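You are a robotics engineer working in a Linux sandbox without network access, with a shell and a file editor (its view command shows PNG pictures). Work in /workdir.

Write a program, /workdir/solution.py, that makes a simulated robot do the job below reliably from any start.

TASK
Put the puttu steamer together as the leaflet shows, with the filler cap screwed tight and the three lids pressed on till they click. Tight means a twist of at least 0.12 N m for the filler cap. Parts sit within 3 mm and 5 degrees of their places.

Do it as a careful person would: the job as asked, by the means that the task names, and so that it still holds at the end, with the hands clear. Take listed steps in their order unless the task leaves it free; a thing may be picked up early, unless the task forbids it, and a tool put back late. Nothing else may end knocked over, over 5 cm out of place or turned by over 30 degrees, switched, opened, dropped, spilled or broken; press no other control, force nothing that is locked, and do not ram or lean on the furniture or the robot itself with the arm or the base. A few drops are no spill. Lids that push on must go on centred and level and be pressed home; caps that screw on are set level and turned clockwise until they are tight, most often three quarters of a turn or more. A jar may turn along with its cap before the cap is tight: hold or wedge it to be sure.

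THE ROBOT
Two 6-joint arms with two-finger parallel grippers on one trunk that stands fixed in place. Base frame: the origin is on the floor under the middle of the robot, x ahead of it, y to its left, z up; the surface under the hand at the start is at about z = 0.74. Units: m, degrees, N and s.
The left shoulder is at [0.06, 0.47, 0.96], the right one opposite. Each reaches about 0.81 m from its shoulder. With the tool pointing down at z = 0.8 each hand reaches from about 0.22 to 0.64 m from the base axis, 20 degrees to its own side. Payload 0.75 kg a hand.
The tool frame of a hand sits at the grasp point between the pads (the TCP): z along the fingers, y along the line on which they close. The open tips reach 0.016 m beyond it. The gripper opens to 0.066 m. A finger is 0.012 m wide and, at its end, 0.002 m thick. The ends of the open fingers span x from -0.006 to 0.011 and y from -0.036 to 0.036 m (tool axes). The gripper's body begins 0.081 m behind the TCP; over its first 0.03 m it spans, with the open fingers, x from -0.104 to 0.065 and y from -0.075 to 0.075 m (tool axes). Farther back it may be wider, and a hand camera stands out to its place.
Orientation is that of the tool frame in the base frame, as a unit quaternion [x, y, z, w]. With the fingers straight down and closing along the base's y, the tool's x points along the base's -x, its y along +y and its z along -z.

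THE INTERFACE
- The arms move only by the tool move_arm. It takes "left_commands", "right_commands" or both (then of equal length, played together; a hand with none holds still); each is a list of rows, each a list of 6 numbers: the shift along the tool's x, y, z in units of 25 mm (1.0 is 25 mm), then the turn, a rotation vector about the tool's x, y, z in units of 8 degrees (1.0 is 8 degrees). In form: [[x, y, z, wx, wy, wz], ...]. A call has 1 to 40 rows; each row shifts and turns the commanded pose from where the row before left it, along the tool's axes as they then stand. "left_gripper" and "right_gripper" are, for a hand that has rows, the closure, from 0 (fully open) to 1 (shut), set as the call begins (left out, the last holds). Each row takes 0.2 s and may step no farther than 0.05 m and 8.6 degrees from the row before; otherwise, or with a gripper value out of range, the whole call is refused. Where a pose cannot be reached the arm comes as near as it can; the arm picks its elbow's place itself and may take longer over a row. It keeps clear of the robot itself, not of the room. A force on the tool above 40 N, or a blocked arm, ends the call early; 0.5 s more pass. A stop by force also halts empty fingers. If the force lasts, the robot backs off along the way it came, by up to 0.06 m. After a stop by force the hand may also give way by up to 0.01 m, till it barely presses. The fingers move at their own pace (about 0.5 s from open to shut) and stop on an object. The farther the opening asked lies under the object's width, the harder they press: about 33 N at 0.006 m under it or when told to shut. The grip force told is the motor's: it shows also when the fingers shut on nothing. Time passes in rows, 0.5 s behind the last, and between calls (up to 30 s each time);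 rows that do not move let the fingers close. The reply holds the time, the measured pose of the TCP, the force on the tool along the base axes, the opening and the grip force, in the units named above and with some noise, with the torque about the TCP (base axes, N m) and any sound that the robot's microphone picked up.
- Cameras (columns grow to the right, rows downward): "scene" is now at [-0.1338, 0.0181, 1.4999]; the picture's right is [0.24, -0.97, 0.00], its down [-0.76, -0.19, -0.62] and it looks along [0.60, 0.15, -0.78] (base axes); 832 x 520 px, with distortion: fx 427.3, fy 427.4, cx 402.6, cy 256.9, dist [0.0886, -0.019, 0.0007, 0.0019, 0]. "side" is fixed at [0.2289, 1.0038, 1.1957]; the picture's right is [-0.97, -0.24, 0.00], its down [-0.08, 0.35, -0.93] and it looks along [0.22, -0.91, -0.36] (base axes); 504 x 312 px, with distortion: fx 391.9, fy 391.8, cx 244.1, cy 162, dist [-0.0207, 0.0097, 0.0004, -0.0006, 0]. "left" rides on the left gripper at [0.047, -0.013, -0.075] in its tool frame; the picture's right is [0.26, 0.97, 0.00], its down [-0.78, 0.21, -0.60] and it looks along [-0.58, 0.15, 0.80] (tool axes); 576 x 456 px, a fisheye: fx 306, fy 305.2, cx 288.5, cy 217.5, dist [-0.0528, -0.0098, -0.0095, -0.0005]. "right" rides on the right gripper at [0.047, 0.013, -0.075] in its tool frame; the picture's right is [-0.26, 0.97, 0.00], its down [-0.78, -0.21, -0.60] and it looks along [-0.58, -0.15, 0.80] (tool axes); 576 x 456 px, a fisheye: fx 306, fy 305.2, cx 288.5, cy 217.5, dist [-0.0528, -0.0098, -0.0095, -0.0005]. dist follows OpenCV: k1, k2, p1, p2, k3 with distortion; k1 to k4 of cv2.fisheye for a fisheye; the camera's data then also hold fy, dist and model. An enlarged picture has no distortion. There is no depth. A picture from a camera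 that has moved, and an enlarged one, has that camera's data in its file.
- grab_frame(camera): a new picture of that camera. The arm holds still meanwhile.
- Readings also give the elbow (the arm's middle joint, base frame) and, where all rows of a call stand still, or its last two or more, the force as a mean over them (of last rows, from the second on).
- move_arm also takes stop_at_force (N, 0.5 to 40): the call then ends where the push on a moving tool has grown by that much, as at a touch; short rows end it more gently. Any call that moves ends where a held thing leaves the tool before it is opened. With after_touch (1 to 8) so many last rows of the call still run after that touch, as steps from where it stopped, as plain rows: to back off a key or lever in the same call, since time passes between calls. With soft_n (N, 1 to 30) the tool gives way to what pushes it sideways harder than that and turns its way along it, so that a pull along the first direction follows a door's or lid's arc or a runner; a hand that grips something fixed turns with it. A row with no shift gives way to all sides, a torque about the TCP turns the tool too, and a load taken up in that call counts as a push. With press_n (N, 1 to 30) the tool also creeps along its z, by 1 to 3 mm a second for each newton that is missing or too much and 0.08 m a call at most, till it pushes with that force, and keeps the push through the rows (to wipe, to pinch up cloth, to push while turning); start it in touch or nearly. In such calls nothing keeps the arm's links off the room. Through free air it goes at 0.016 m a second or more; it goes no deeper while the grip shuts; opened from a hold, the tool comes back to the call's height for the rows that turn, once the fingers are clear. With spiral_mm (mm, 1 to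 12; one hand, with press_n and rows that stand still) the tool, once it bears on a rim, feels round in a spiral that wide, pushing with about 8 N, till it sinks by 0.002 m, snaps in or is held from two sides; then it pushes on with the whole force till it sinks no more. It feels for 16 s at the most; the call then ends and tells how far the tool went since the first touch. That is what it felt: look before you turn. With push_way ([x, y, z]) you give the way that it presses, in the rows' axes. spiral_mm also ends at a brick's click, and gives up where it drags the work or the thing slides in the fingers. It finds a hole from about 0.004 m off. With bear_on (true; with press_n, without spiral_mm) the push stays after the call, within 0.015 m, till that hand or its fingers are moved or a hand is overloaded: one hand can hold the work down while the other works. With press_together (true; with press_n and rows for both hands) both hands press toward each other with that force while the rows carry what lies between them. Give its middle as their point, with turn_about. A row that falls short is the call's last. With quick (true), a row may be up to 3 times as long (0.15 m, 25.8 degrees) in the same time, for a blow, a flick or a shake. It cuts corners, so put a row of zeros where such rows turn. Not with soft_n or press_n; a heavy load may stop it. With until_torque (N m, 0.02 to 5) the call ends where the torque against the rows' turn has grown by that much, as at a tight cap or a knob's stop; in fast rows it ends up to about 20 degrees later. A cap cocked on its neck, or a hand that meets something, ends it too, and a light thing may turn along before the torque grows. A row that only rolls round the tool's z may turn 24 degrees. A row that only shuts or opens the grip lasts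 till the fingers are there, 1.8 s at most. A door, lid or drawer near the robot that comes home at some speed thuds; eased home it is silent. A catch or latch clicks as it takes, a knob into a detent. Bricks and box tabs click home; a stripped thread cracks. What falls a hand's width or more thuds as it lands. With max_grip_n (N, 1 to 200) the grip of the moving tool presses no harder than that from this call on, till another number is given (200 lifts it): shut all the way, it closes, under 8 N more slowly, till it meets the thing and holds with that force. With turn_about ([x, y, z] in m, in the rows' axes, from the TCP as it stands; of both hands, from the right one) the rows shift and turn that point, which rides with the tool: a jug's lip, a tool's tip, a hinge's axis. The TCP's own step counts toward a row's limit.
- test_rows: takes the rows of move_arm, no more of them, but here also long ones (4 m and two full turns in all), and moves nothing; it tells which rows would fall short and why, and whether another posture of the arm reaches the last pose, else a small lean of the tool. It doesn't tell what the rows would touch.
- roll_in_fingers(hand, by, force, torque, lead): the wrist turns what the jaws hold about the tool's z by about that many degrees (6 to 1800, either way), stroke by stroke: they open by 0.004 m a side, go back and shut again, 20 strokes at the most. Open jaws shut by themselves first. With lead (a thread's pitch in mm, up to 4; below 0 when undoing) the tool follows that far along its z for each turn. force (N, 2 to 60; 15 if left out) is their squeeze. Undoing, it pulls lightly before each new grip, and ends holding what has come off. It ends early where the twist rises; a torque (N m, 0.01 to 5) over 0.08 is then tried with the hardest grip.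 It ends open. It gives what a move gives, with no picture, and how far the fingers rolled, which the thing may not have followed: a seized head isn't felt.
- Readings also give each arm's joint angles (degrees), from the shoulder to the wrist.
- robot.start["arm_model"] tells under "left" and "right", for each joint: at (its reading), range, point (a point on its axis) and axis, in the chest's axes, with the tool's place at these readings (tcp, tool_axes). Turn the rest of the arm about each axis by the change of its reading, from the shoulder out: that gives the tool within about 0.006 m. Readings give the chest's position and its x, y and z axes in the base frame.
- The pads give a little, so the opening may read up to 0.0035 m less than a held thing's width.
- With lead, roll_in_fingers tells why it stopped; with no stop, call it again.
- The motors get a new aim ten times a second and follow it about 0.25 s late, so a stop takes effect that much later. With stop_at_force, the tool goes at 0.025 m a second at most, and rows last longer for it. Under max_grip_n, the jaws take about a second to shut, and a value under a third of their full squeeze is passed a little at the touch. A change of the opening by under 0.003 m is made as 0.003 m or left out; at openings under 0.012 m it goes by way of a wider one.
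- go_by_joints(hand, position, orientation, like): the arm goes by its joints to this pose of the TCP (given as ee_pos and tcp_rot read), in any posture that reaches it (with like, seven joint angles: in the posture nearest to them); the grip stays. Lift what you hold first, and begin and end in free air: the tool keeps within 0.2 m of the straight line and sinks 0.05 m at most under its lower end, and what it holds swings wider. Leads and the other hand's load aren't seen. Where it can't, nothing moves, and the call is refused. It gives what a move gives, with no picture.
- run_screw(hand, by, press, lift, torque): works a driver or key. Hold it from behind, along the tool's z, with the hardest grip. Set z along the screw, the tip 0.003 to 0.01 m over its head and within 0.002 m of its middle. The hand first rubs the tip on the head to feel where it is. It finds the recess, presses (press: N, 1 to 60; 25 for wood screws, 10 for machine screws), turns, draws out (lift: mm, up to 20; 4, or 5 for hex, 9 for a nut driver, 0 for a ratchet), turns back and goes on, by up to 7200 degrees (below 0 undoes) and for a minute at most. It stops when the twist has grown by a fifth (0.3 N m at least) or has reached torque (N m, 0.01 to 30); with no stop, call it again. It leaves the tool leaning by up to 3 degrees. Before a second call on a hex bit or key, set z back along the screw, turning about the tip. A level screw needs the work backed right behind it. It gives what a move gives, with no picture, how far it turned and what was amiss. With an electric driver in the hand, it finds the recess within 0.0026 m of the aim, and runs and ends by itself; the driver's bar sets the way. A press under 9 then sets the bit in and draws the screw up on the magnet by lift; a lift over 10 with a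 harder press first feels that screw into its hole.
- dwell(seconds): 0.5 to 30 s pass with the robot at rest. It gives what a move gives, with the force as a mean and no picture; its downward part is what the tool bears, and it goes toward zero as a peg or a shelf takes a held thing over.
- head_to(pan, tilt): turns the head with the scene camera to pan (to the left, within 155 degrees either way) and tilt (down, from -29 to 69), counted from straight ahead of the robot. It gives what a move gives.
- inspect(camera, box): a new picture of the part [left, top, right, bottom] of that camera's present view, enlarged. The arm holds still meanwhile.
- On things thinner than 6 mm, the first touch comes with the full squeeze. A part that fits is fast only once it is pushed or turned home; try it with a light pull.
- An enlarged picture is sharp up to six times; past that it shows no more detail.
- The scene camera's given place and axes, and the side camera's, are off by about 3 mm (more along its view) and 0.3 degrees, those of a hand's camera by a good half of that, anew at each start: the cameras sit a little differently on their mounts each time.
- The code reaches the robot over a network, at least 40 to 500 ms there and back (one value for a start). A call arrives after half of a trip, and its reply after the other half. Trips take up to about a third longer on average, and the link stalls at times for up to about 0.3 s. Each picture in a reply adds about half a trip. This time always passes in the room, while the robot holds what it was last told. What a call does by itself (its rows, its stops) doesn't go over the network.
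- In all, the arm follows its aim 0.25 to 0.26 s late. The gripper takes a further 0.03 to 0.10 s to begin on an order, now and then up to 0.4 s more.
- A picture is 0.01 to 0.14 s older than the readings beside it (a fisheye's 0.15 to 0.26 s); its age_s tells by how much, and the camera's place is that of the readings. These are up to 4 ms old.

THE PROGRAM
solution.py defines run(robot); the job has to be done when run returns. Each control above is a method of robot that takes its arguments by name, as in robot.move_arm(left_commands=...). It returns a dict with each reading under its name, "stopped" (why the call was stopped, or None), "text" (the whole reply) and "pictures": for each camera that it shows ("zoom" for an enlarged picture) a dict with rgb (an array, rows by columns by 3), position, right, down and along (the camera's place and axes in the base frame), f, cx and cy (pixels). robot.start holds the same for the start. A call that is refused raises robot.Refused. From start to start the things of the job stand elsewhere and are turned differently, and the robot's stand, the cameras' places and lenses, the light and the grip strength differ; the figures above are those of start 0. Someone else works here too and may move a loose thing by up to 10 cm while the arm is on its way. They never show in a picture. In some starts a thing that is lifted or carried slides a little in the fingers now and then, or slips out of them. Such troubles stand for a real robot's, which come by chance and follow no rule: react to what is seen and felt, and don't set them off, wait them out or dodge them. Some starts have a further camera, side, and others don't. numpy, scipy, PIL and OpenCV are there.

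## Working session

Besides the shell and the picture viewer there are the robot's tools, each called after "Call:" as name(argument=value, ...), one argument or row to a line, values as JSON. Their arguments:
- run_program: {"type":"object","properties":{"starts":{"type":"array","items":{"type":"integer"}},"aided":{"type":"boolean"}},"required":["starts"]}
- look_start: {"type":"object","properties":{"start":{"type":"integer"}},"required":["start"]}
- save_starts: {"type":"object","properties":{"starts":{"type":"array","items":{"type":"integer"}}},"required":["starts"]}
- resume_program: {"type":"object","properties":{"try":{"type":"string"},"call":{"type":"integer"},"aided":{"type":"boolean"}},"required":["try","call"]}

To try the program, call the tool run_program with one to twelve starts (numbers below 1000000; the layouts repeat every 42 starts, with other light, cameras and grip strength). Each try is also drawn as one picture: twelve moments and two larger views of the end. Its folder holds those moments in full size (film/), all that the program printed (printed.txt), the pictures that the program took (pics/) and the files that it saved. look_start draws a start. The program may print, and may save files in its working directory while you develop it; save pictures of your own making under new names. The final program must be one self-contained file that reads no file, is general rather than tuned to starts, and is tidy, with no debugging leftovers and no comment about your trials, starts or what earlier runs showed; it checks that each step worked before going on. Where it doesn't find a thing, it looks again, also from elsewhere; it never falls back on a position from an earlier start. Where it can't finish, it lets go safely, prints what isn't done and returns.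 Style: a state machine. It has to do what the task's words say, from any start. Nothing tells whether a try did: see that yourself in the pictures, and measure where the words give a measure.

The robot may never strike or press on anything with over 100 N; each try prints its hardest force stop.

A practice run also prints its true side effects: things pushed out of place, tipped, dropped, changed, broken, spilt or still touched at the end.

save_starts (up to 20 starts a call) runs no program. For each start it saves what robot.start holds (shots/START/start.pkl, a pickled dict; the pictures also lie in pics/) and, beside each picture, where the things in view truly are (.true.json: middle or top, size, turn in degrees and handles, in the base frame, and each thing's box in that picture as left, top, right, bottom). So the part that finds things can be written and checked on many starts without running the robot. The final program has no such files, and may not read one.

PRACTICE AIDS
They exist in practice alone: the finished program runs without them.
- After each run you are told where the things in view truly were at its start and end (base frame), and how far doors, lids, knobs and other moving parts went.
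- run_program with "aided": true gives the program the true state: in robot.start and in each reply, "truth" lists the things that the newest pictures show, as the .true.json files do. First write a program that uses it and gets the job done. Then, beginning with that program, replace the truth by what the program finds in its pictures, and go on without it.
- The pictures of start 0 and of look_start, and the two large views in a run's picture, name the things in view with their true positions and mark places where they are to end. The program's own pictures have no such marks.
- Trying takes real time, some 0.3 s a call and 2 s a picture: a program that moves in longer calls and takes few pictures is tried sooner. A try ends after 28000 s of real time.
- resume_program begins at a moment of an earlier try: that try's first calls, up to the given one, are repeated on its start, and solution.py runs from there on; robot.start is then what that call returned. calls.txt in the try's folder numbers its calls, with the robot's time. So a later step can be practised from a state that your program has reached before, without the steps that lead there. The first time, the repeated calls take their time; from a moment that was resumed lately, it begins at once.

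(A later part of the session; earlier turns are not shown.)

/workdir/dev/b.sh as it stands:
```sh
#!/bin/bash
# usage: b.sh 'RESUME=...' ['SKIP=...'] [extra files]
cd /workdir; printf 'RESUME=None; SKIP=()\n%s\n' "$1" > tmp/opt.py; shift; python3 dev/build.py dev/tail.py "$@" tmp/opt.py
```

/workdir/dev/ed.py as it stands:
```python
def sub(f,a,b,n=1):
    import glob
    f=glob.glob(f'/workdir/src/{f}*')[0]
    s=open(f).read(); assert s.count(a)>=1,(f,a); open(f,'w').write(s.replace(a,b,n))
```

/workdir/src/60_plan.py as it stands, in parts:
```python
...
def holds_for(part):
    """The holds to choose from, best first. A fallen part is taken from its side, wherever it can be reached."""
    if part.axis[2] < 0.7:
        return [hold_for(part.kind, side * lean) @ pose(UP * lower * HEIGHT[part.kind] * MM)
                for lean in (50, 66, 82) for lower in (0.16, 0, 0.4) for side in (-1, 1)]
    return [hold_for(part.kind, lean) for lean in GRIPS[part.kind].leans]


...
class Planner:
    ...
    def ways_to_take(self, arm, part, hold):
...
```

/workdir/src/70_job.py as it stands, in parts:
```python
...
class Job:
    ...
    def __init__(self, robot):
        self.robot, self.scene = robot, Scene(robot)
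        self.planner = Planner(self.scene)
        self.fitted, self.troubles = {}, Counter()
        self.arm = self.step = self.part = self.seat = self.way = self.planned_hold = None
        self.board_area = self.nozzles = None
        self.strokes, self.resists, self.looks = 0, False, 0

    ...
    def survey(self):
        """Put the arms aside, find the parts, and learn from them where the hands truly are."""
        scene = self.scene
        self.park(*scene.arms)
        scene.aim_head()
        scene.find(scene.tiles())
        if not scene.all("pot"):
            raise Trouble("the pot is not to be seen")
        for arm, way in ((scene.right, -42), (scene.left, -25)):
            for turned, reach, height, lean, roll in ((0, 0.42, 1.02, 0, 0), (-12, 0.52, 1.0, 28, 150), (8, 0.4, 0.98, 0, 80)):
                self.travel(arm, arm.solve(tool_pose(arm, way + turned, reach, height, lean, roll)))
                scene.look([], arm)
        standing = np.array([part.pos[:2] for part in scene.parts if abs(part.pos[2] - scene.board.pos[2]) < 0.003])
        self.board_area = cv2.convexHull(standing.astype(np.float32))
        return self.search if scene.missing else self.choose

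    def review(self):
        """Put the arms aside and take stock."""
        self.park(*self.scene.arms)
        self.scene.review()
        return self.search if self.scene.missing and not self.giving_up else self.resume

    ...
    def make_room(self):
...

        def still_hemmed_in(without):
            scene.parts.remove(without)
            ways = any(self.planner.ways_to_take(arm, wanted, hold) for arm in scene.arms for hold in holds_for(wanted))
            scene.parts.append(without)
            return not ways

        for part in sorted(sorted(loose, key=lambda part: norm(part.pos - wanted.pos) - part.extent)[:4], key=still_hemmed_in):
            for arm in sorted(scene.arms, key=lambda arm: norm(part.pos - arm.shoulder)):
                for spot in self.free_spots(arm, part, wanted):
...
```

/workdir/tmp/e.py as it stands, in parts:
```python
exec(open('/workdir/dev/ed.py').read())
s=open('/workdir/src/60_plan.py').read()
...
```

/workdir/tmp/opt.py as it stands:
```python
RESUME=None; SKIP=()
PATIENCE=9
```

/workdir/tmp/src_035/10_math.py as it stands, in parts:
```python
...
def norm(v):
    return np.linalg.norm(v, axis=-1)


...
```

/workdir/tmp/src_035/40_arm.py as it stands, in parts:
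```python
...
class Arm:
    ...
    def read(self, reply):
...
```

```bash
cd /workdir; python3 - <<'E'
exec(open('dev/ed.py').read())
sub('70','''        def still_hemmed_in(without):
            scene.parts.remove(without)
            ways = any(self.planner.ways_to_take(arm, wanted, hold) for arm in scene.arms for hold in holds_for(wanted))
            scene.parts.append(without)
            return not ways

        for part in sorted(sorted(loose, key=lambda part: norm(part.pos - wanted.pos) - part.extent)[:4], key=still_hemmed_in):
''','''        def out_of_reach(*without):
            parts, scene.parts = scene.parts, [part for part in scene.parts if part not in without]
            ways = any(self.planner.ways_to_take(arm, wanted, hold) for arm in scene.arms for hold in holds_for(wanted))
            scene.parts = parts
            return not ways

        if out_of_reach(*loose):
            return self.review
        for part in sorted(sorted(loose, key=lambda part: norm(part.pos - wanted.pos) - part.extent)[:4], key=out_of_reach):
''')
sub('70','self.fitted, self.troubles = {}, Counter()','self.fitted, self.troubles, self.searches = {}, Counter(), Counter()')
sub('70','return self.search if self.scene.missing and not self.giving_up else self.resume','return self.search if self.scene.missing and self.searches[self.step] < 3 and not self.giving_up else self.resume')
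sub('70','''        scene = self.scene
        targets = [np.array''','''        scene = self.scene
        self.searches[self.step] += 1
        targets = [np.array''')
E
OMP_NUM_THREADS=1 python3 dev/dry.py 20 & OMP_NUM_THREADS=1 python3 dev/mock.py 0.1 2; wait; dev/b.sh "PATIENCE=9"; cp -r src tmp/src_036
```

```text
2 268 states {'recover': 11, 'review': 8} 11 troubles: The steamer is put together. cpu 46s sim 972s 
20 58s pl-0 ROOM slR30 caR30/2/1 ca-0 ri-0/0/2_20 ri-0_20 ROOM liR20/4/0 ri-0_20 tu38 tuR30 tu30 tuR30 tu30 sl30/0/3 sl38/0/2 slR30 sl30 si30/0/2_24 si30/0/2_24 si30/0/2_24 li20 li20 li20
2099 lines
```

Call:
run_program(
  starts=[92,93,100,101,102,103,105,106,107,108,109,117],
)

```text
start 92: the program ran to its end; ended at 1157 s after 499 calls; force stops 0; side effects: none; picture: runs/036_start92/film.png
truly, at the start (base frame, m): puttu pot middle [0.542, 0.228, 0.794], turned 90.0 degrees; nozzle plate middle [0.548, 0.44, 0.774], turned -169.0 degrees; sealing ring middle [0.394, 0.518, 0.755], turned 90.0 degrees; puttu tube middle [0.617, 0.068, 0.827], turned 90.0 degrees; coir sleeve middle [0.483, 0.087, 0.777], turned -4.0 degrees; stemmed sieve middle [0.617, 0.603, 0.814], turned 90.0 degrees; sealing ring middle [0.394, 0.428, 0.755], turned 90.0 degrees; puttu tube middle [0.578, -0.007, 0.827], turned 91.0 degrees; coir sleeve middle [0.507, -0.027, 0.777], turned 90.0 degrees; stemmed sieve middle [0.537, 0.603, 0.814], turned 90.0 degrees; sealing ring middle [0.4, 0.296, 0.755], turned -93.0 degrees; puttu tube middle [0.652, -0.163, 0.827], turned -57.0 degrees; coir sleeve middle [0.501, -0.15, 0.777], turned -146.0 degrees; stemmed sieve middle [0.417, 0.593, 0.814], turned -139.0 degrees; filler cap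 middle [0.343, 0.154, 0.759], turned 62.0 degrees; tube lid middle [0.372, 0.074, 0.765], turned 101.0 degrees
truly, at the end (base frame, m): puttu pot middle [0.541, 0.229, 0.794], turned 89.0 degrees; nozzle plate middle [0.542, 0.23, 0.852], turned 174.0 degrees; sealing ring middle [0.537, 0.178, 0.843], turned 60.0 degrees; puttu tube middle [0.589, 0.251, 0.922], turned 105.0 degrees; coir sleeve middle [0.59, 0.25, 0.917], turned -1.0 degrees; stemmed sieve middle [0.501, 0.261, 0.922], turned 55.0 degrees; sealing ring middle [0.589, 0.251, 0.843], turned 55.0 degrees; puttu tube middle [0.537, 0.178, 0.922], turned 107.0 degrees; coir sleeve middle [0.538, 0.178, 0.917], turned 145.0 degrees; stemmed sieve middle [0.538, 0.178, 0.922], turned -39.0 degrees; sealing ring middle [0.499, 0.26, 0.843], turned -78.0 degrees; puttu tube middle [0.5, 0.261, 0.922], turned -14.0 degrees; coir sleeve middle [0.501, 0.261, 0.917], turned -132.0 degrees; stemmed sieve middle [0.589, 0.251, 0.922], turned 64.0 degrees; filler cap middle [0.542, 0.23, 0.873], turned 169.0 degrees; tube lid middle [0.589, 0.251, 1.003], turned 12.0 degrees
check: the ring doesn't sit in its place
The steamer is put together.
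todo [] 0 wall 2524

start 93: the program ran to its end; ended at 1189 s after 504 calls; force stops 0; side effects: none; picture: runs/036_start93/film.png
truly, at the start (base frame, m): puttu pot middle [0.493, 0.181, 0.794], turned 90.0 degrees; nozzle plate middle [0.519, 0.399, 0.774], turned -75.0 degrees; sealing ring middle [0.327, 0.502, 0.755], turned 130.0 degrees; puttu tube middle [0.568, 0.02, 0.827], turned 90.0 degrees; coir sleeve middle [0.458, 0.021, 0.777], turned 90.0 degrees; stemmed sieve middle [0.588, 0.576, 0.814], turned -142.0 degrees; sealing ring middle [0.346, 0.381, 0.755], turned 90.0 degrees; puttu tube middle [0.589, -0.074, 0.827], turned -77.0 degrees; coir sleeve middle [0.348, 0.157, 0.777], turned -175.0 degrees; stemmed sieve middle [0.489, 0.556, 0.814], turned 90.0 degrees; sealing ring middle [0.345, 0.291, 0.755], turned 90.0 degrees; puttu tube middle [0.589, -0.195, 0.827], turned 179.0 degrees; coir sleeve middle [0.433, -0.214, 0.777], turned -83.0 degrees; stemmed sieve middle [0.314, 0.587, 0.814], turned -122.0 degrees; filler cap middle [0.296, 0.093, 0.759], turned -36.0 degrees; tube lid middle [0.473, -0.091, 0.765], turned -126.0 degrees
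truly, at the end (base frame, m): puttu pot middle [0.488, 0.182, 0.794], turned 91.0 degrees; nozzle plate middle [0.487, 0.181, 0.852], turned -67.0 degrees; sealing ring middle [0.535, 0.201, 0.843], turned 79.0 degrees; puttu tube middle [0.535, 0.201, 0.922], turned 103.0 degrees; coir sleeve middle [0.48, 0.129, 0.917], turned 103.0 degrees; stemmed sieve middle [0.446, 0.212, 0.922], turned 174.0 degrees; sealing ring middle [0.48, 0.13, 0.843], turned 63.0 degrees; puttu tube middle [0.479, 0.13, 0.922], turned -33.0 degrees; coir sleeve middle [0.536, 0.201, 0.917], turned 38.0 degrees; stemmed sieve middle [0.48, 0.13, 0.922], turned 158.0 degrees; sealing ring middle [0.446, 0.214, 0.843], turned 63.0 degrees; puttu tube middle [0.446, 0.213, 0.922], turned -125.0 degrees; coir sleeve middle [0.447, 0.213, 0.917], turned 50.0 degrees; stemmed sieve middle [0.535, 0.201, 0.922], turned -50.0 degrees; filler cap middle [0.487, 0.181, 0.873], turned 143.0 degrees; tube lid middle [0.479, 0.13, 1.003], turned -114.0 degrees
The steamer is put together.
todo [] 0 wall 2673

start 100: the program ran to its end; ended at 1083 s after 538 calls; force stops 0; side effects: none; picture: runs/036_start100/film.png
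truly, at the start (base frame, m): puttu pot middle [0.492, 0.178, 0.794], turned 90.0 degrees; nozzle plate middle [0.475, 0.389, 0.774], turned 3.0 degrees; sealing ring middle [0.344, 0.468, 0.755], turned 90.0 degrees; puttu tube middle [0.567, 0.018, 0.827], turned 90.0 degrees; coir sleeve middle [0.44, 0.017, 0.777], turned 58.0 degrees; stemmed sieve middle [0.603, 0.571, 0.814], turned -16.0 degrees; sealing ring middle [0.326, 0.383, 0.755], turned -147.0 degrees; puttu tube middle [0.567, -0.077, 0.827], turned 90.0 degrees; coir sleeve middle [0.431, -0.07, 0.777], turned -2.0 degrees; stemmed sieve middle [0.487, 0.553, 0.814], turned 90.0 degrees; sealing ring middle [0.312, 0.298, 0.755], turned -2.0 degrees; puttu tube middle [0.552, -0.223, 0.827], turned -89.0 degrees; coir sleeve middle [0.468, -0.192, 0.777], turned 21.0 degrees; stemmed sieve middle [0.422, 0.552, 0.814], turned -55.0 degrees; filler cap middle [0.298, 0.133, 0.759], turned -103.0 degrees; tube lid middle [0.319, 0.037, 0.765], turned -137.0 degrees
truly, at the end (base frame, m): puttu pot middle [0.485, 0.179, 0.794], turned 91.0 degrees; nozzle plate middle [0.484, 0.178, 0.852], turned -54.0 degrees; sealing ring middle [0.526, 0.208, 0.843], turned 53.0 degrees; puttu tube middle [0.488, 0.126, 0.922], turned 95.0 degrees; coir sleeve middle [0.488, 0.127, 0.917], turned 102.0 degrees; stemmed sieve middle [0.437, 0.199, 0.922], turned -61.0 degrees; sealing ring middle [0.489, 0.126, 0.843], turned -161.0 degrees; puttu tube middle [0.526, 0.208, 0.922], turned 76.0 degrees; coir sleeve middle [0.527, 0.208, 0.917], turned -32.0 degrees; stemmed sieve middle [0.526, 0.208, 0.922], turned -54.0 degrees; sealing ring middle [0.436, 0.199, 0.843], turned -1.0 degrees; puttu tube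 middle [0.437, 0.2, 0.922], turned -63.0 degrees; coir sleeve middle [0.437, 0.2, 0.917], turned 36.0 degrees; stemmed sieve middle [0.489, 0.127, 0.922], turned 140.0 degrees; filler cap middle [0.484, 0.178, 0.873], turned -4.0 degrees; tube lid middle [0.488, 0.126, 1.003], turned 148.0 degrees
The steamer is put together.
todo [] 0 wall 2326

start 101: the program ran to its end; ended at 1199 s after 589 calls; force stops 0; side effects: none; picture: runs/036_start101/film.png
truly, at the start (base frame, m): puttu pot middle [0.484, 0.116, 0.794], turned 91.0 degrees; nozzle plate middle [0.504, 0.335, 0.774], turned -74.0 degrees; sealing ring middle [0.316, 0.518, 0.755], turned 147.0 degrees; puttu tube middle [0.562, -0.042, 0.827], turned 91.0 degrees; coir sleeve middle [0.478, -0.05, 0.777], turned -101.0 degrees; stemmed sieve middle [0.565, 0.517, 0.814], turned -153.0 degrees; sealing ring middle [0.343, 0.41, 0.755], turned -69.0 degrees; puttu tube middle [0.616, -0.119, 0.827], turned 179.0 degrees; coir sleeve middle [0.454, -0.14, 0.777], turned 91.0 degrees; stemmed sieve middle [0.488, 0.483, 0.814], turned 16.0 degrees; sealing ring middle [0.333, 0.223, 0.755], turned 91.0 degrees; puttu tube middle [0.59, -0.282, 0.827], turned 101.0 degrees; coir sleeve middle [0.478, -0.238, 0.777], turned -33.0 degrees; stemmed sieve middle [0.407, 0.497, 0.814], turned -2.0 degrees; filler cap middle [0.358, -0.145, 0.759], turned 93.0 degrees; tube lid middle [0.322, 0.031, 0.765], turned 166.0 degrees
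truly, at the end (base frame, m): puttu pot middle [0.479, 0.128, 0.794], turned 88.0 degrees; nozzle plate middle [0.48, 0.13, 0.852], turned -83.0 degrees; sealing ring middle [0.531, 0.136, 0.843], turned -38.0 degrees; puttu tube middle [0.531, 0.135, 0.922], turned 128.0 degrees; coir sleeve middle [0.53, 0.135, 0.917], turned -155.0 degrees; stemmed sieve middle [0.449, 0.171, 0.922], turned 163.0 degrees; sealing ring middle [0.459, 0.082, 0.843], turned -74.0 degrees; puttu tube middle [0.459, 0.082, 0.922], turned -154.0 degrees; coir sleeve middle [0.46, 0.082, 0.917], turned 128.0 degrees; stemmed sieve middle [0.46, 0.082, 0.922], turned 102.0 degrees; sealing ring middle [0.449, 0.172, 0.843], turned 113.0 degrees; puttu tube middle [0.449, 0.171, 0.922], turned 97.0 degrees; coir sleeve middle [0.45, 0.171, 0.917], turned 4.0 degrees; stemmed sieve middle [0.531, 0.134, 0.922], turned 75.0 degrees; filler cap middle [0.48, 0.13, 0.873], turned 135.0 degrees; tube lid middle [0.531, 0.135, 1.003], turned -176.0 degrees
The steamer is put together.
todo [] 0 wall 2504

start 102: the program ran to its end; ended at 1263 s after 658 calls; force stops 0; side effects: none; picture: runs/036_start102/film.png
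truly, at the start (base frame, m): puttu pot middle [0.485, 0.125, 0.794], turned 90.0 degrees; nozzle plate middle [0.514, 0.354, 0.774], turned 19.0 degrees; sealing ring middle [0.299, 0.419, 0.755], turned 2.0 degrees; puttu tube middle [0.662, -0.126, 0.815], turned -92.0 degrees; coir sleeve middle [0.45, -0.035, 0.777], turned 90.0 degrees; stemmed sieve middle [0.56, 0.5, 0.814], turned 90.0 degrees; sealing ring middle [0.337, 0.325, 0.755], turned 90.0 degrees; puttu tube middle [0.541, -0.132, 0.827], turned 167.0 degrees; coir sleeve middle [0.423, -0.139, 0.777], turned -5.0 degrees; stemmed sieve middle [0.324, 0.521, 0.814], turned 91.0 degrees; sealing ring middle [0.337, 0.235, 0.755], turned 90.0 degrees; puttu tube middle [0.56, -0.225, 0.827], turned 90.0 degrees; coir sleeve middle [0.437, -0.238, 0.777], turned 140.0 degrees; stemmed sieve middle [0.462, 0.529, 0.814], turned -158.0 degrees; filler cap middle [0.326, 0.042, 0.759], turned -140.0 degrees; tube lid middle [0.311, 0.134, 0.765], turned 47.0 degrees
truly, at the end (base frame, m): puttu pot middle [0.481, 0.127, 0.794], turned 92.0 degrees; nozzle plate middle [0.48, 0.126, 0.852], turned 44.0 degrees; sealing ring middle [0.53, 0.139, 0.843], turned -72.0 degrees; puttu tube middle [0.443, 0.164, 0.922], turned -37.0 degrees; coir sleeve middle [0.528, 0.141, 0.917], turned 109.0 degrees; stemmed sieve middle [0.444, 0.164, 0.922], turned 55.0 degrees; sealing ring middle [0.466, 0.076, 0.843], turned 61.0 degrees; puttu tube middle [0.53, 0.14, 0.922], turned -137.0 degrees; coir sleeve middle [0.465, 0.074, 0.917], turned 68.0 degrees; stemmed sieve middle [0.531, 0.14, 0.922], turned -64.0 degrees; sealing ring middle [0.443, 0.163, 0.843], turned 54.0 degrees; puttu tube middle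 [0.465, 0.075, 0.922], turned 135.0 degrees; coir sleeve middle [0.444, 0.163, 0.917], turned 174.0 degrees; stemmed sieve middle [0.464, 0.074, 0.922], turned 27.0 degrees; filler cap middle [0.48, 0.126, 0.873], turned -19.0 degrees; tube lid middle [0.53, 0.14, 1.003], turned 1.0 degrees
choose: no tube is to be seen
The steamer is put together.
todo [] 0 wall 2575

start 103: the program ran to its end; ended at 1070 s after 531 calls; force stops 0; side effects: none; picture: runs/036_start103/film.png
truly, at the start (base frame, m): puttu pot middle [0.477, 0.165, 0.794], turned 90.0 degrees; nozzle plate middle [0.504, 0.383, 0.774], turned -75.0 degrees; sealing ring middle [0.298, 0.509, 0.755], turned 172.0 degrees; puttu tube middle [0.551, 0.005, 0.827], turned 90.0 degrees; coir sleeve middle [0.441, 0.006, 0.777], turned 90.0 degrees; stemmed sieve middle [0.579, 0.557, 0.814], turned -128.0 degrees; sealing ring middle [0.306, 0.373, 0.755], turned -49.0 degrees; puttu tube middle [0.536, -0.07, 0.827], turned -92.0 degrees; coir sleeve middle [0.44, -0.089, 0.777], turned 90.0 degrees; stemmed sieve middle [0.476, 0.567, 0.814], turned -5.0 degrees; sealing ring middle [0.312, 0.241, 0.755], turned 40.0 degrees; puttu tube middle [0.534, -0.22, 0.827], turned -20.0 degrees; coir sleeve middle [0.425, -0.174, 0.777], turned 157.0 degrees; stemmed sieve middle [0.391, 0.557, 0.814], turned -109.0 degrees; filler cap middle [0.307, 0.078, 0.759], turned -120.0 degrees; tube lid middle [0.336, 0.006, 0.765], turned 90.0 degrees
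truly, at the end (base frame, m): puttu pot middle [0.476, 0.168, 0.794], turned 85.0 degrees; nozzle plate middle [0.477, 0.17, 0.852], turned -89.0 degrees; sealing ring middle [0.529, 0.171, 0.843], turned 120.0 degrees; puttu tube middle [0.529, 0.171, 0.922], turned 101.0 degrees; coir sleeve middle [0.53, 0.17, 0.917], turned 101.0 degrees; stemmed sieve middle [0.45, 0.215, 0.922], turned -168.0 degrees; sealing ring middle [0.451, 0.124, 0.843], turned -86.0 degrees; puttu tube middle [0.451, 0.125, 0.922], turned -82.0 degrees; coir sleeve middle [0.451, 0.124, 0.917], turned 159.0 degrees; stemmed sieve middle [0.452, 0.124, 0.922], turned -164.0 degrees; sealing ring middle [0.451, 0.215, 0.843], turned 63.0 degrees; puttu tube middle [0.45, 0.215, 0.922], turned 0.0 degrees; coir sleeve middle [0.45, 0.215, 0.917], turned 127.0 degrees; stemmed sieve middle [0.529, 0.171, 0.922], turned -17.0 degrees; filler cap middle [0.477, 0.17, 0.873], turned -12.0 degrees; tube lid middle [0.529, 0.171, 1.003], turned 109.0 degrees
check: the ring doesn't sit in its place
The steamer is put together.
todo [] 0 wall 2334

start 105: the program ran to its end; ended at 1579 s after 777 calls; force stops 0; side effects: none; picture: runs/036_start105/film.png
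truly, at the start (base frame, m): puttu pot middle [0.542, 0.128, 0.794], turned 90.0 degrees; nozzle plate middle [0.567, 0.346, 0.774], turned -75.0 degrees; sealing ring middle [0.394, 0.418, 0.755], turned 90.0 degrees; puttu tube middle [0.6, -0.046, 0.827], turned 102.0 degrees; coir sleeve middle [0.37, 0.046, 0.777], turned -83.0 degrees; stemmed sieve middle [0.599, 0.488, 0.814], turned 88.0 degrees; sealing ring middle [0.374, 0.286, 0.755], turned 72.0 degrees; puttu tube middle [0.663, -0.127, 0.827], turned -87.0 degrees; coir sleeve middle [0.507, -0.127, 0.777], turned 90.0 degrees; stemmed sieve middle [0.537, 0.503, 0.814], turned 90.0 degrees; sealing ring middle [0.371, 0.193, 0.755], turned 56.0 degrees; puttu tube middle [0.635, -0.26, 0.827], turned 150.0 degrees; coir sleeve middle [0.546, -0.229, 0.777], turned -1.0 degrees; stemmed sieve middle [0.412, 0.529, 0.814], turned 143.0 degrees; filler cap middle [0.387, 0.128, 0.759], turned 90.0 degrees; tube lid middle [0.402, -0.032, 0.765], turned 90.0 degrees
truly, at the end (base frame, m): puttu pot middle [0.515, 0.146, 0.794], turned 85.0 degrees; nozzle plate middle [0.514, 0.147, 0.852], turned -79.0 degrees; sealing ring middle [0.565, 0.157, 0.843], turned 25.0 degrees; puttu tube middle [0.565, 0.157, 0.922], turned 131.0 degrees; coir sleeve middle [0.565, 0.158, 0.917], turned -61.0 degrees; stemmed sieve middle [0.481, 0.187, 0.922], turned 59.0 degrees; sealing ring middle [0.498, 0.099, 0.843], turned 69.0 degrees; puttu tube middle [0.498, 0.099, 0.922], turned -58.0 degrees; coir sleeve middle [0.498, 0.099, 0.917], turned 71.0 degrees; stemmed sieve middle [0.498, 0.098, 0.922], turned 147.0 degrees; sealing ring middle [0.48, 0.185, 0.843], turned 56.0 degrees; puttu tube middle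 [0.481, 0.186, 0.922], turned -170.0 degrees; coir sleeve middle [0.482, 0.186, 0.917], turned -110.0 degrees; stemmed sieve middle [0.565, 0.156, 0.922], turned -15.0 degrees; filler cap middle [0.514, 0.147, 0.873], turned 43.0 degrees; tube lid middle [0.565, 0.157, 1.003], turned 111.0 degrees
grasp: the fingers closed to 0 mm on the ring
grasp: the fingers closed to 0 mm on the ring
grasp: the fingers closed to 0 mm on the ring
grasp: the fingers closed to 0 mm on the ring
grasp: the fingers closed to 0 mm on the ring
grasp: the fingers closed to 0 mm on the ring
grasp: the fingers closed to 0 mm on the ring
grasp: the left arm was stopped: stopped in row 2 (left hand): the held thing left the tool; the commanded pose is now the measured one
grasp: the fingers closed to 0 mm on the ring
grasp: the fingers closed to 0 mm on the ring
hook: the left arm was stopped: stopped in row 5 (left hand): the held thing left the tool; the commanded pose is now the measured one
check: the ring doesn't sit in its place
The steamer is put together.
todo [] 0 wall 2952

start 106: the program ran to its end; ended at 1209 s after 562 calls; force stops 0; side effects: none; picture: runs/036_start106/film.png
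truly, at the start (base frame, m): puttu pot middle [0.492, 0.179, 0.794], turned 90.0 degrees; nozzle plate middle [0.517, 0.397, 0.774], turned -75.0 degrees; sealing ring middle [0.313, 0.501, 0.755], turned 73.0 degrees; puttu tube middle [0.548, 0.027, 0.827], turned 80.0 degrees; coir sleeve middle [0.428, 0.024, 0.777], turned -73.0 degrees; stemmed sieve middle [0.544, 0.58, 0.814], turned 175.0 degrees; sealing ring middle [0.344, 0.379, 0.755], turned 90.0 degrees; puttu tube middle [0.614, -0.078, 0.827], turned -164.0 degrees; coir sleeve middle [0.457, -0.076, 0.777], turned 90.0 degrees; stemmed sieve middle [0.451, 0.555, 0.814], turned -89.0 degrees; sealing ring middle [0.336, 0.253, 0.755], turned 179.0 degrees; puttu tube middle [0.599, -0.161, 0.827], turned 101.0 degrees; coir sleeve middle [0.418, -0.193, 0.777], turned -138.0 degrees; stemmed sieve middle [0.364, 0.584, 0.814], turned 119.0 degrees; filler cap middle [0.32, 0.142, 0.759], turned 51.0 degrees; tube lid middle [0.318, 0.054, 0.765], turned 134.0 degrees
truly, at the end (base frame, m): puttu pot middle [0.49, 0.175, 0.794], turned 92.0 degrees; nozzle plate middle [0.49, 0.173, 0.852], turned -67.0 degrees; sealing ring middle [0.538, 0.194, 0.843], turned 5.0 degrees; puttu tube middle [0.538, 0.194, 0.922], turned 89.0 degrees; coir sleeve middle [0.538, 0.194, 0.917], turned -50.0 degrees; stemmed sieve middle [0.448, 0.204, 0.922], turned 129.0 degrees; sealing ring middle [0.483, 0.122, 0.843], turned 84.0 degrees; puttu tube middle [0.484, 0.122, 0.922], turned 170.0 degrees; coir sleeve middle [0.485, 0.121, 0.917], turned 153.0 degrees; stemmed sieve middle [0.484, 0.121, 0.922], turned 95.0 degrees; sealing ring middle [0.448, 0.204, 0.843], turned 150.0 degrees; puttu tube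 middle [0.448, 0.204, 0.922], turned 115.0 degrees; coir sleeve middle [0.448, 0.204, 0.917], turned -164.0 degrees; stemmed sieve middle [0.538, 0.194, 0.922], turned -56.0 degrees; filler cap middle [0.49, 0.173, 0.873], turned -174.0 degrees; tube lid middle [0.538, 0.194, 1.003], turned 37.0 degrees
carry: the left arm was stopped: stopped in row 7 (left hand): the held thing left the tool; the commanded pose is now the measured one
check: the ring doesn't sit in its place
hook: the lid doesn't go on
The steamer is put together.
todo [] 0 wall 2636

start 107: the program ran to its end; ended at 1264 s after 590 calls; force stops 0; side effects: none; picture: runs/036_start107/film.png
truly, at the start (base frame, m): puttu pot middle [0.492, 0.178, 0.794], turned 90.0 degrees; nozzle plate middle [0.49, 0.4, 0.774], turned -9.0 degrees; sealing ring middle [0.321, 0.5, 0.755], turned -35.0 degrees; puttu tube middle [0.573, 0.005, 0.827], turned -78.0 degrees; coir sleeve middle [0.457, 0.018, 0.777], turned 90.0 degrees; stemmed sieve middle [0.604, 0.557, 0.814], turned 52.0 degrees; sealing ring middle [0.344, 0.378, 0.755], turned 90.0 degrees; puttu tube middle [0.655, -0.089, 0.815], turned 109.0 degrees; coir sleeve middle [0.457, -0.077, 0.777], turned 90.0 degrees; stemmed sieve middle [0.482, 0.572, 0.814], turned 14.0 degrees; sealing ring middle [0.344, 0.288, 0.755], turned 90.0 degrees; puttu tube middle [0.603, -0.183, 0.827], turned 114.0 degrees; coir sleeve middle [0.428, -0.189, 0.777], turned -81.0 degrees; stemmed sieve middle [0.416, 0.585, 0.814], turned 122.0 degrees; filler cap middle [0.35, 0.018, 0.759], turned 157.0 degrees; tube lid middle [0.326, 0.111, 0.765], turned 60.0 degrees
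truly, at the end (base frame, m): puttu pot middle [0.494, 0.182, 0.794], turned 91.0 degrees; nozzle plate middle [0.493, 0.183, 0.852], turned -51.0 degrees; sealing ring middle [0.502, 0.132, 0.843], turned -69.0 degrees; puttu tube middle [0.502, 0.132, 0.922], turned -68.0 degrees; coir sleeve middle [0.502, 0.131, 0.917], turned 130.0 degrees; stemmed sieve middle [0.444, 0.2, 0.922], turned 11.0 degrees; sealing ring middle [0.533, 0.216, 0.843], turned 80.0 degrees; puttu tube middle [0.533, 0.217, 0.922], turned 117.0 degrees; coir sleeve middle [0.534, 0.218, 0.917], turned 59.0 degrees; stemmed sieve middle [0.532, 0.217, 0.922], turned -127.0 degrees; sealing ring middle [0.444, 0.202, 0.843], turned 81.0 degrees; puttu tube middle [0.444, 0.201, 0.922], turned 161.0 degrees; coir sleeve middle [0.445, 0.2, 0.917], turned -52.0 degrees; stemmed sieve middle [0.501, 0.132, 0.922], turned -59.0 degrees; filler cap middle [0.493, 0.183, 0.873], turned -89.0 degrees; tube lid middle [0.502, 0.132, 1.003], turned -10.0 degrees
check: the ring doesn't sit in its place
check: the ring doesn't sit in its place
check: the ring doesn't sit in its place
The steamer is put together.
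todo [] 0 wall 2670

start 108: the program ran to its end; ended at 1046 s after 488 calls; force stops 0; side effects: none; picture: runs/036_start108/film.png
truly, at the start (base frame, m): puttu pot middle [0.492, 0.178, 0.794], turned 90.0 degrees; nozzle plate middle [0.517, 0.396, 0.774], turned -75.0 degrees; sealing ring middle [0.309, 0.396, 0.755], turned -86.0 degrees; puttu tube middle [0.567, 0.018, 0.827], turned 90.0 degrees; coir sleeve middle [0.457, 0.018, 0.777], turned 90.0 degrees; stemmed sieve middle [0.584, 0.578, 0.814], turned -68.0 degrees; sealing ring middle [0.308, 0.585, 0.755], turned -14.0 degrees; puttu tube middle [0.529, -0.075, 0.827], turned 86.0 degrees; coir sleeve middle [0.457, -0.077, 0.777], turned 90.0 degrees; stemmed sieve middle [0.487, 0.553, 0.814], turned 90.0 degrees; sealing ring middle [0.349, 0.211, 0.755], turned 94.0 degrees; puttu tube middle [0.52, -0.164, 0.827], turned 85.0 degrees; coir sleeve middle [0.428, -0.171, 0.777], turned 174.0 degrees; stemmed sieve middle [0.336, 0.506, 0.814], turned 173.0 degrees; filler cap middle [0.333, 0.103, 0.759], turned -147.0 degrees; tube lid middle [0.318, 0.031, 0.765], turned 167.0 degrees
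truly, at the end (base frame, m): puttu pot middle [0.492, 0.176, 0.794], turned 82.0 degrees; nozzle plate middle [0.493, 0.177, 0.852], turned -84.0 degrees; sealing ring middle [0.544, 0.182, 0.843], turned -72.0 degrees; puttu tube middle [0.544, 0.184, 0.922], turned 97.0 degrees; coir sleeve middle [0.545, 0.183, 0.917], turned 86.0 degrees; stemmed sieve middle [0.463, 0.219, 0.922], turned -112.0 degrees; sealing ring middle [0.471, 0.13, 0.843], turned -109.0 degrees; puttu tube middle [0.471, 0.131, 0.922], turned 92.0 degrees; coir sleeve middle [0.472, 0.131, 0.917], turned 156.0 degrees; stemmed sieve middle [0.471, 0.132, 0.922], turned 155.0 degrees; sealing ring middle [0.464, 0.219, 0.843], turned 118.0 degrees; puttu tube middle [0.462, 0.22, 0.922], turned 129.0 degrees; coir sleeve middle [0.464, 0.221, 0.917], turned -100.0 degrees; stemmed sieve middle [0.544, 0.183, 0.922], turned -112.0 degrees; filler cap middle [0.493, 0.177, 0.873], turned -23.0 degrees; tube lid middle [0.544, 0.184, 1.003], turned -166.0 degrees
The steamer is put together.
todo [] 0 wall 2223

start 109: the program ran to its end; ended at 1071 s after 532 calls; force stops 0; side effects: none; picture: runs/036_start109/film.png
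truly, at the start (base frame, m): puttu pot middle [0.491, 0.183, 0.794], turned 89.0 degrees; nozzle plate middle [0.521, 0.401, 0.774], turned -76.0 degrees; sealing ring middle [0.332, 0.499, 0.755], turned -35.0 degrees; puttu tube middle [0.563, 0.022, 0.827], turned 89.0 degrees; coir sleeve middle [0.477, 0.018, 0.777], turned -121.0 degrees; stemmed sieve middle [0.586, 0.576, 0.814], turned 76.0 degrees; sealing ring middle [0.335, 0.385, 0.755], turned -176.0 degrees; puttu tube middle [0.592, -0.053, 0.827], turned 87.0 degrees; coir sleeve middle [0.448, -0.106, 0.777], turned 149.0 degrees; stemmed sieve middle [0.511, 0.561, 0.814], turned 37.0 degrees; sealing ring middle [0.328, 0.262, 0.755], turned -119.0 degrees; puttu tube middle [0.578, -0.19, 0.827], turned 92.0 degrees; coir sleeve middle [0.476, -0.202, 0.777], turned -165.0 degrees; stemmed sieve middle [0.413, 0.581, 0.814], turned 9.0 degrees; filler cap middle [0.295, 0.119, 0.759], turned 164.0 degrees; tube lid middle [0.334, 0.055, 0.765], turned -1.0 degrees
truly, at the end (base frame, m): puttu pot middle [0.476, 0.189, 0.794], turned 82.0 degrees; nozzle plate middle [0.475, 0.189, 0.852], turned -82.0 degrees; sealing ring middle [0.527, 0.197, 0.843], turned -97.0 degrees; puttu tube middle [0.526, 0.198, 0.922], turned 98.0 degrees; coir sleeve middle [0.527, 0.198, 0.917], turned -113.0 degrees; stemmed sieve middle [0.44, 0.23, 0.922], turned 25.0 degrees; sealing ring middle [0.455, 0.142, 0.843], turned 163.0 degrees; puttu tube middle [0.455, 0.141, 0.922], turned 116.0 degrees; coir sleeve middle [0.455, 0.141, 0.917], turned -132.0 degrees; stemmed sieve middle [0.454, 0.141, 0.922], turned 83.0 degrees; sealing ring middle [0.443, 0.23, 0.843], turned -103.0 degrees; puttu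 tube middle [0.442, 0.231, 0.922], turned 138.0 degrees; coir sleeve middle [0.443, 0.231, 0.917], turned -97.0 degrees; stemmed sieve middle [0.524, 0.198, 0.922], turned 77.0 degrees; filler cap middle [0.475, 0.189, 0.873], turned -101.0 degrees; tube lid middle [0.526, 0.198, 1.003], turned 125.0 degrees
grasp: the plate has slid down in the fingers
The steamer is put together.
todo [] 0 wall 2352

start 117: the program ran to its end; ended at 1369 s after 619 calls; force stops 0; side effects: none; picture: runs/036_start117/film.png
truly, at the start (base frame, m): puttu pot middle [0.492, 0.028, 0.794], turned 90.0 degrees; nozzle plate middle [0.517, 0.246, 0.774], turned -75.0 degrees; sealing ring middle [0.344, 0.318, 0.755], turned 90.0 degrees; puttu tube middle [0.612, -0.143, 0.827], turned 178.0 degrees; coir sleeve middle [0.457, -0.132, 0.777], turned 90.0 degrees; stemmed sieve middle [0.546, 0.408, 0.814], turned -174.0 degrees; sealing ring middle [0.335, 0.434, 0.755], turned 31.0 degrees; puttu tube middle [0.616, -0.225, 0.827], turned -71.0 degrees; coir sleeve middle [0.457, -0.227, 0.777], turned 90.0 degrees; stemmed sieve middle [0.468, 0.395, 0.814], turned 69.0 degrees; sealing ring middle [0.318, 0.176, 0.755], turned 140.0 degrees; puttu tube middle [0.605, -0.351, 0.827], turned 12.0 degrees; coir sleeve middle [0.314, -0.046, 0.777], turned 163.0 degrees; stemmed sieve middle [0.407, 0.403, 0.814], turned 90.0 degrees; filler cap middle [0.344, 0.082, 0.759], turned -25.0 degrees; tube lid middle [0.336, -0.139, 0.765], turned 110.0 degrees
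truly, at the end (base frame, m): puttu pot middle [0.458, 0.061, 0.794], turned 87.0 degrees; nozzle plate middle [0.459, 0.062, 0.852], turned -92.0 degrees; sealing ring middle [0.43, 0.018, 0.843], turned 118.0 degrees; puttu tube middle [0.511, 0.06, 0.922], turned -5.0 degrees; coir sleeve middle [0.431, 0.016, 0.917], turned 139.0 degrees; stemmed sieve middle [0.434, 0.106, 0.922], turned 144.0 degrees; sealing ring middle [0.511, 0.06, 0.843], turned 151.0 degrees; puttu tube middle [0.431, 0.017, 0.922], turned 97.0 degrees; coir sleeve middle [0.435, 0.108, 0.917], turned -173.0 degrees; stemmed sieve middle [0.431, 0.016, 0.922], turned 148.0 degrees; sealing ring middle [0.435, 0.108, 0.843], turned 154.0 degrees; puttu tube middle [0.434, 0.108, 0.922], turned 160.0 degrees; coir sleeve middle [0.51, 0.061, 0.917], turned -180.0 degrees; stemmed sieve middle [0.51, 0.06, 0.922], turned 158.0 degrees; filler cap middle [0.459, 0.062, 0.873], turned -89.0 degrees; tube lid middle [0.511, 0.06, 1.003], turned 127.0 degrees
approach: the lid is not where it was
The steamer is put together.
todo [] 0 wall 2770
```

```bash
cd /workdir; ls; wc -l src/*; cat dev/build.py; cat dev/b.sh
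```

```text
dev
pics
runs
shots
solution.py
src
src_old
start0
tmp
   168 src/10_math.py
   140 src/20_parts.py
   207 src/30_vision.py
   281 src/40_arm.py
   287 src/50_scene.py
   265 src/60_plan.py
   692 src/70_job.py
  2040 total
import sys,glob
src=''.join(open(f).read() for f in sorted(glob.glob('/workdir/src/*.py'))).rstrip()+'\n'
for f in sys.argv[1:]: src+='\n\n'+open(f).read()
open('/workdir/solution.py','w').write(src)
compile(src,'s','exec'); print(len(src.splitlines()),'lines')
#!/bin/bash
# usage: b.sh 'RESUME=...' ['SKIP=...'] [extra files]
cd /workdir; printf 'RESUME=None; SKIP=()\n%s\n' "$1" > tmp/opt.py; shift; python3 dev/build.py dev/tail.py "$@" tmp/opt.py
```

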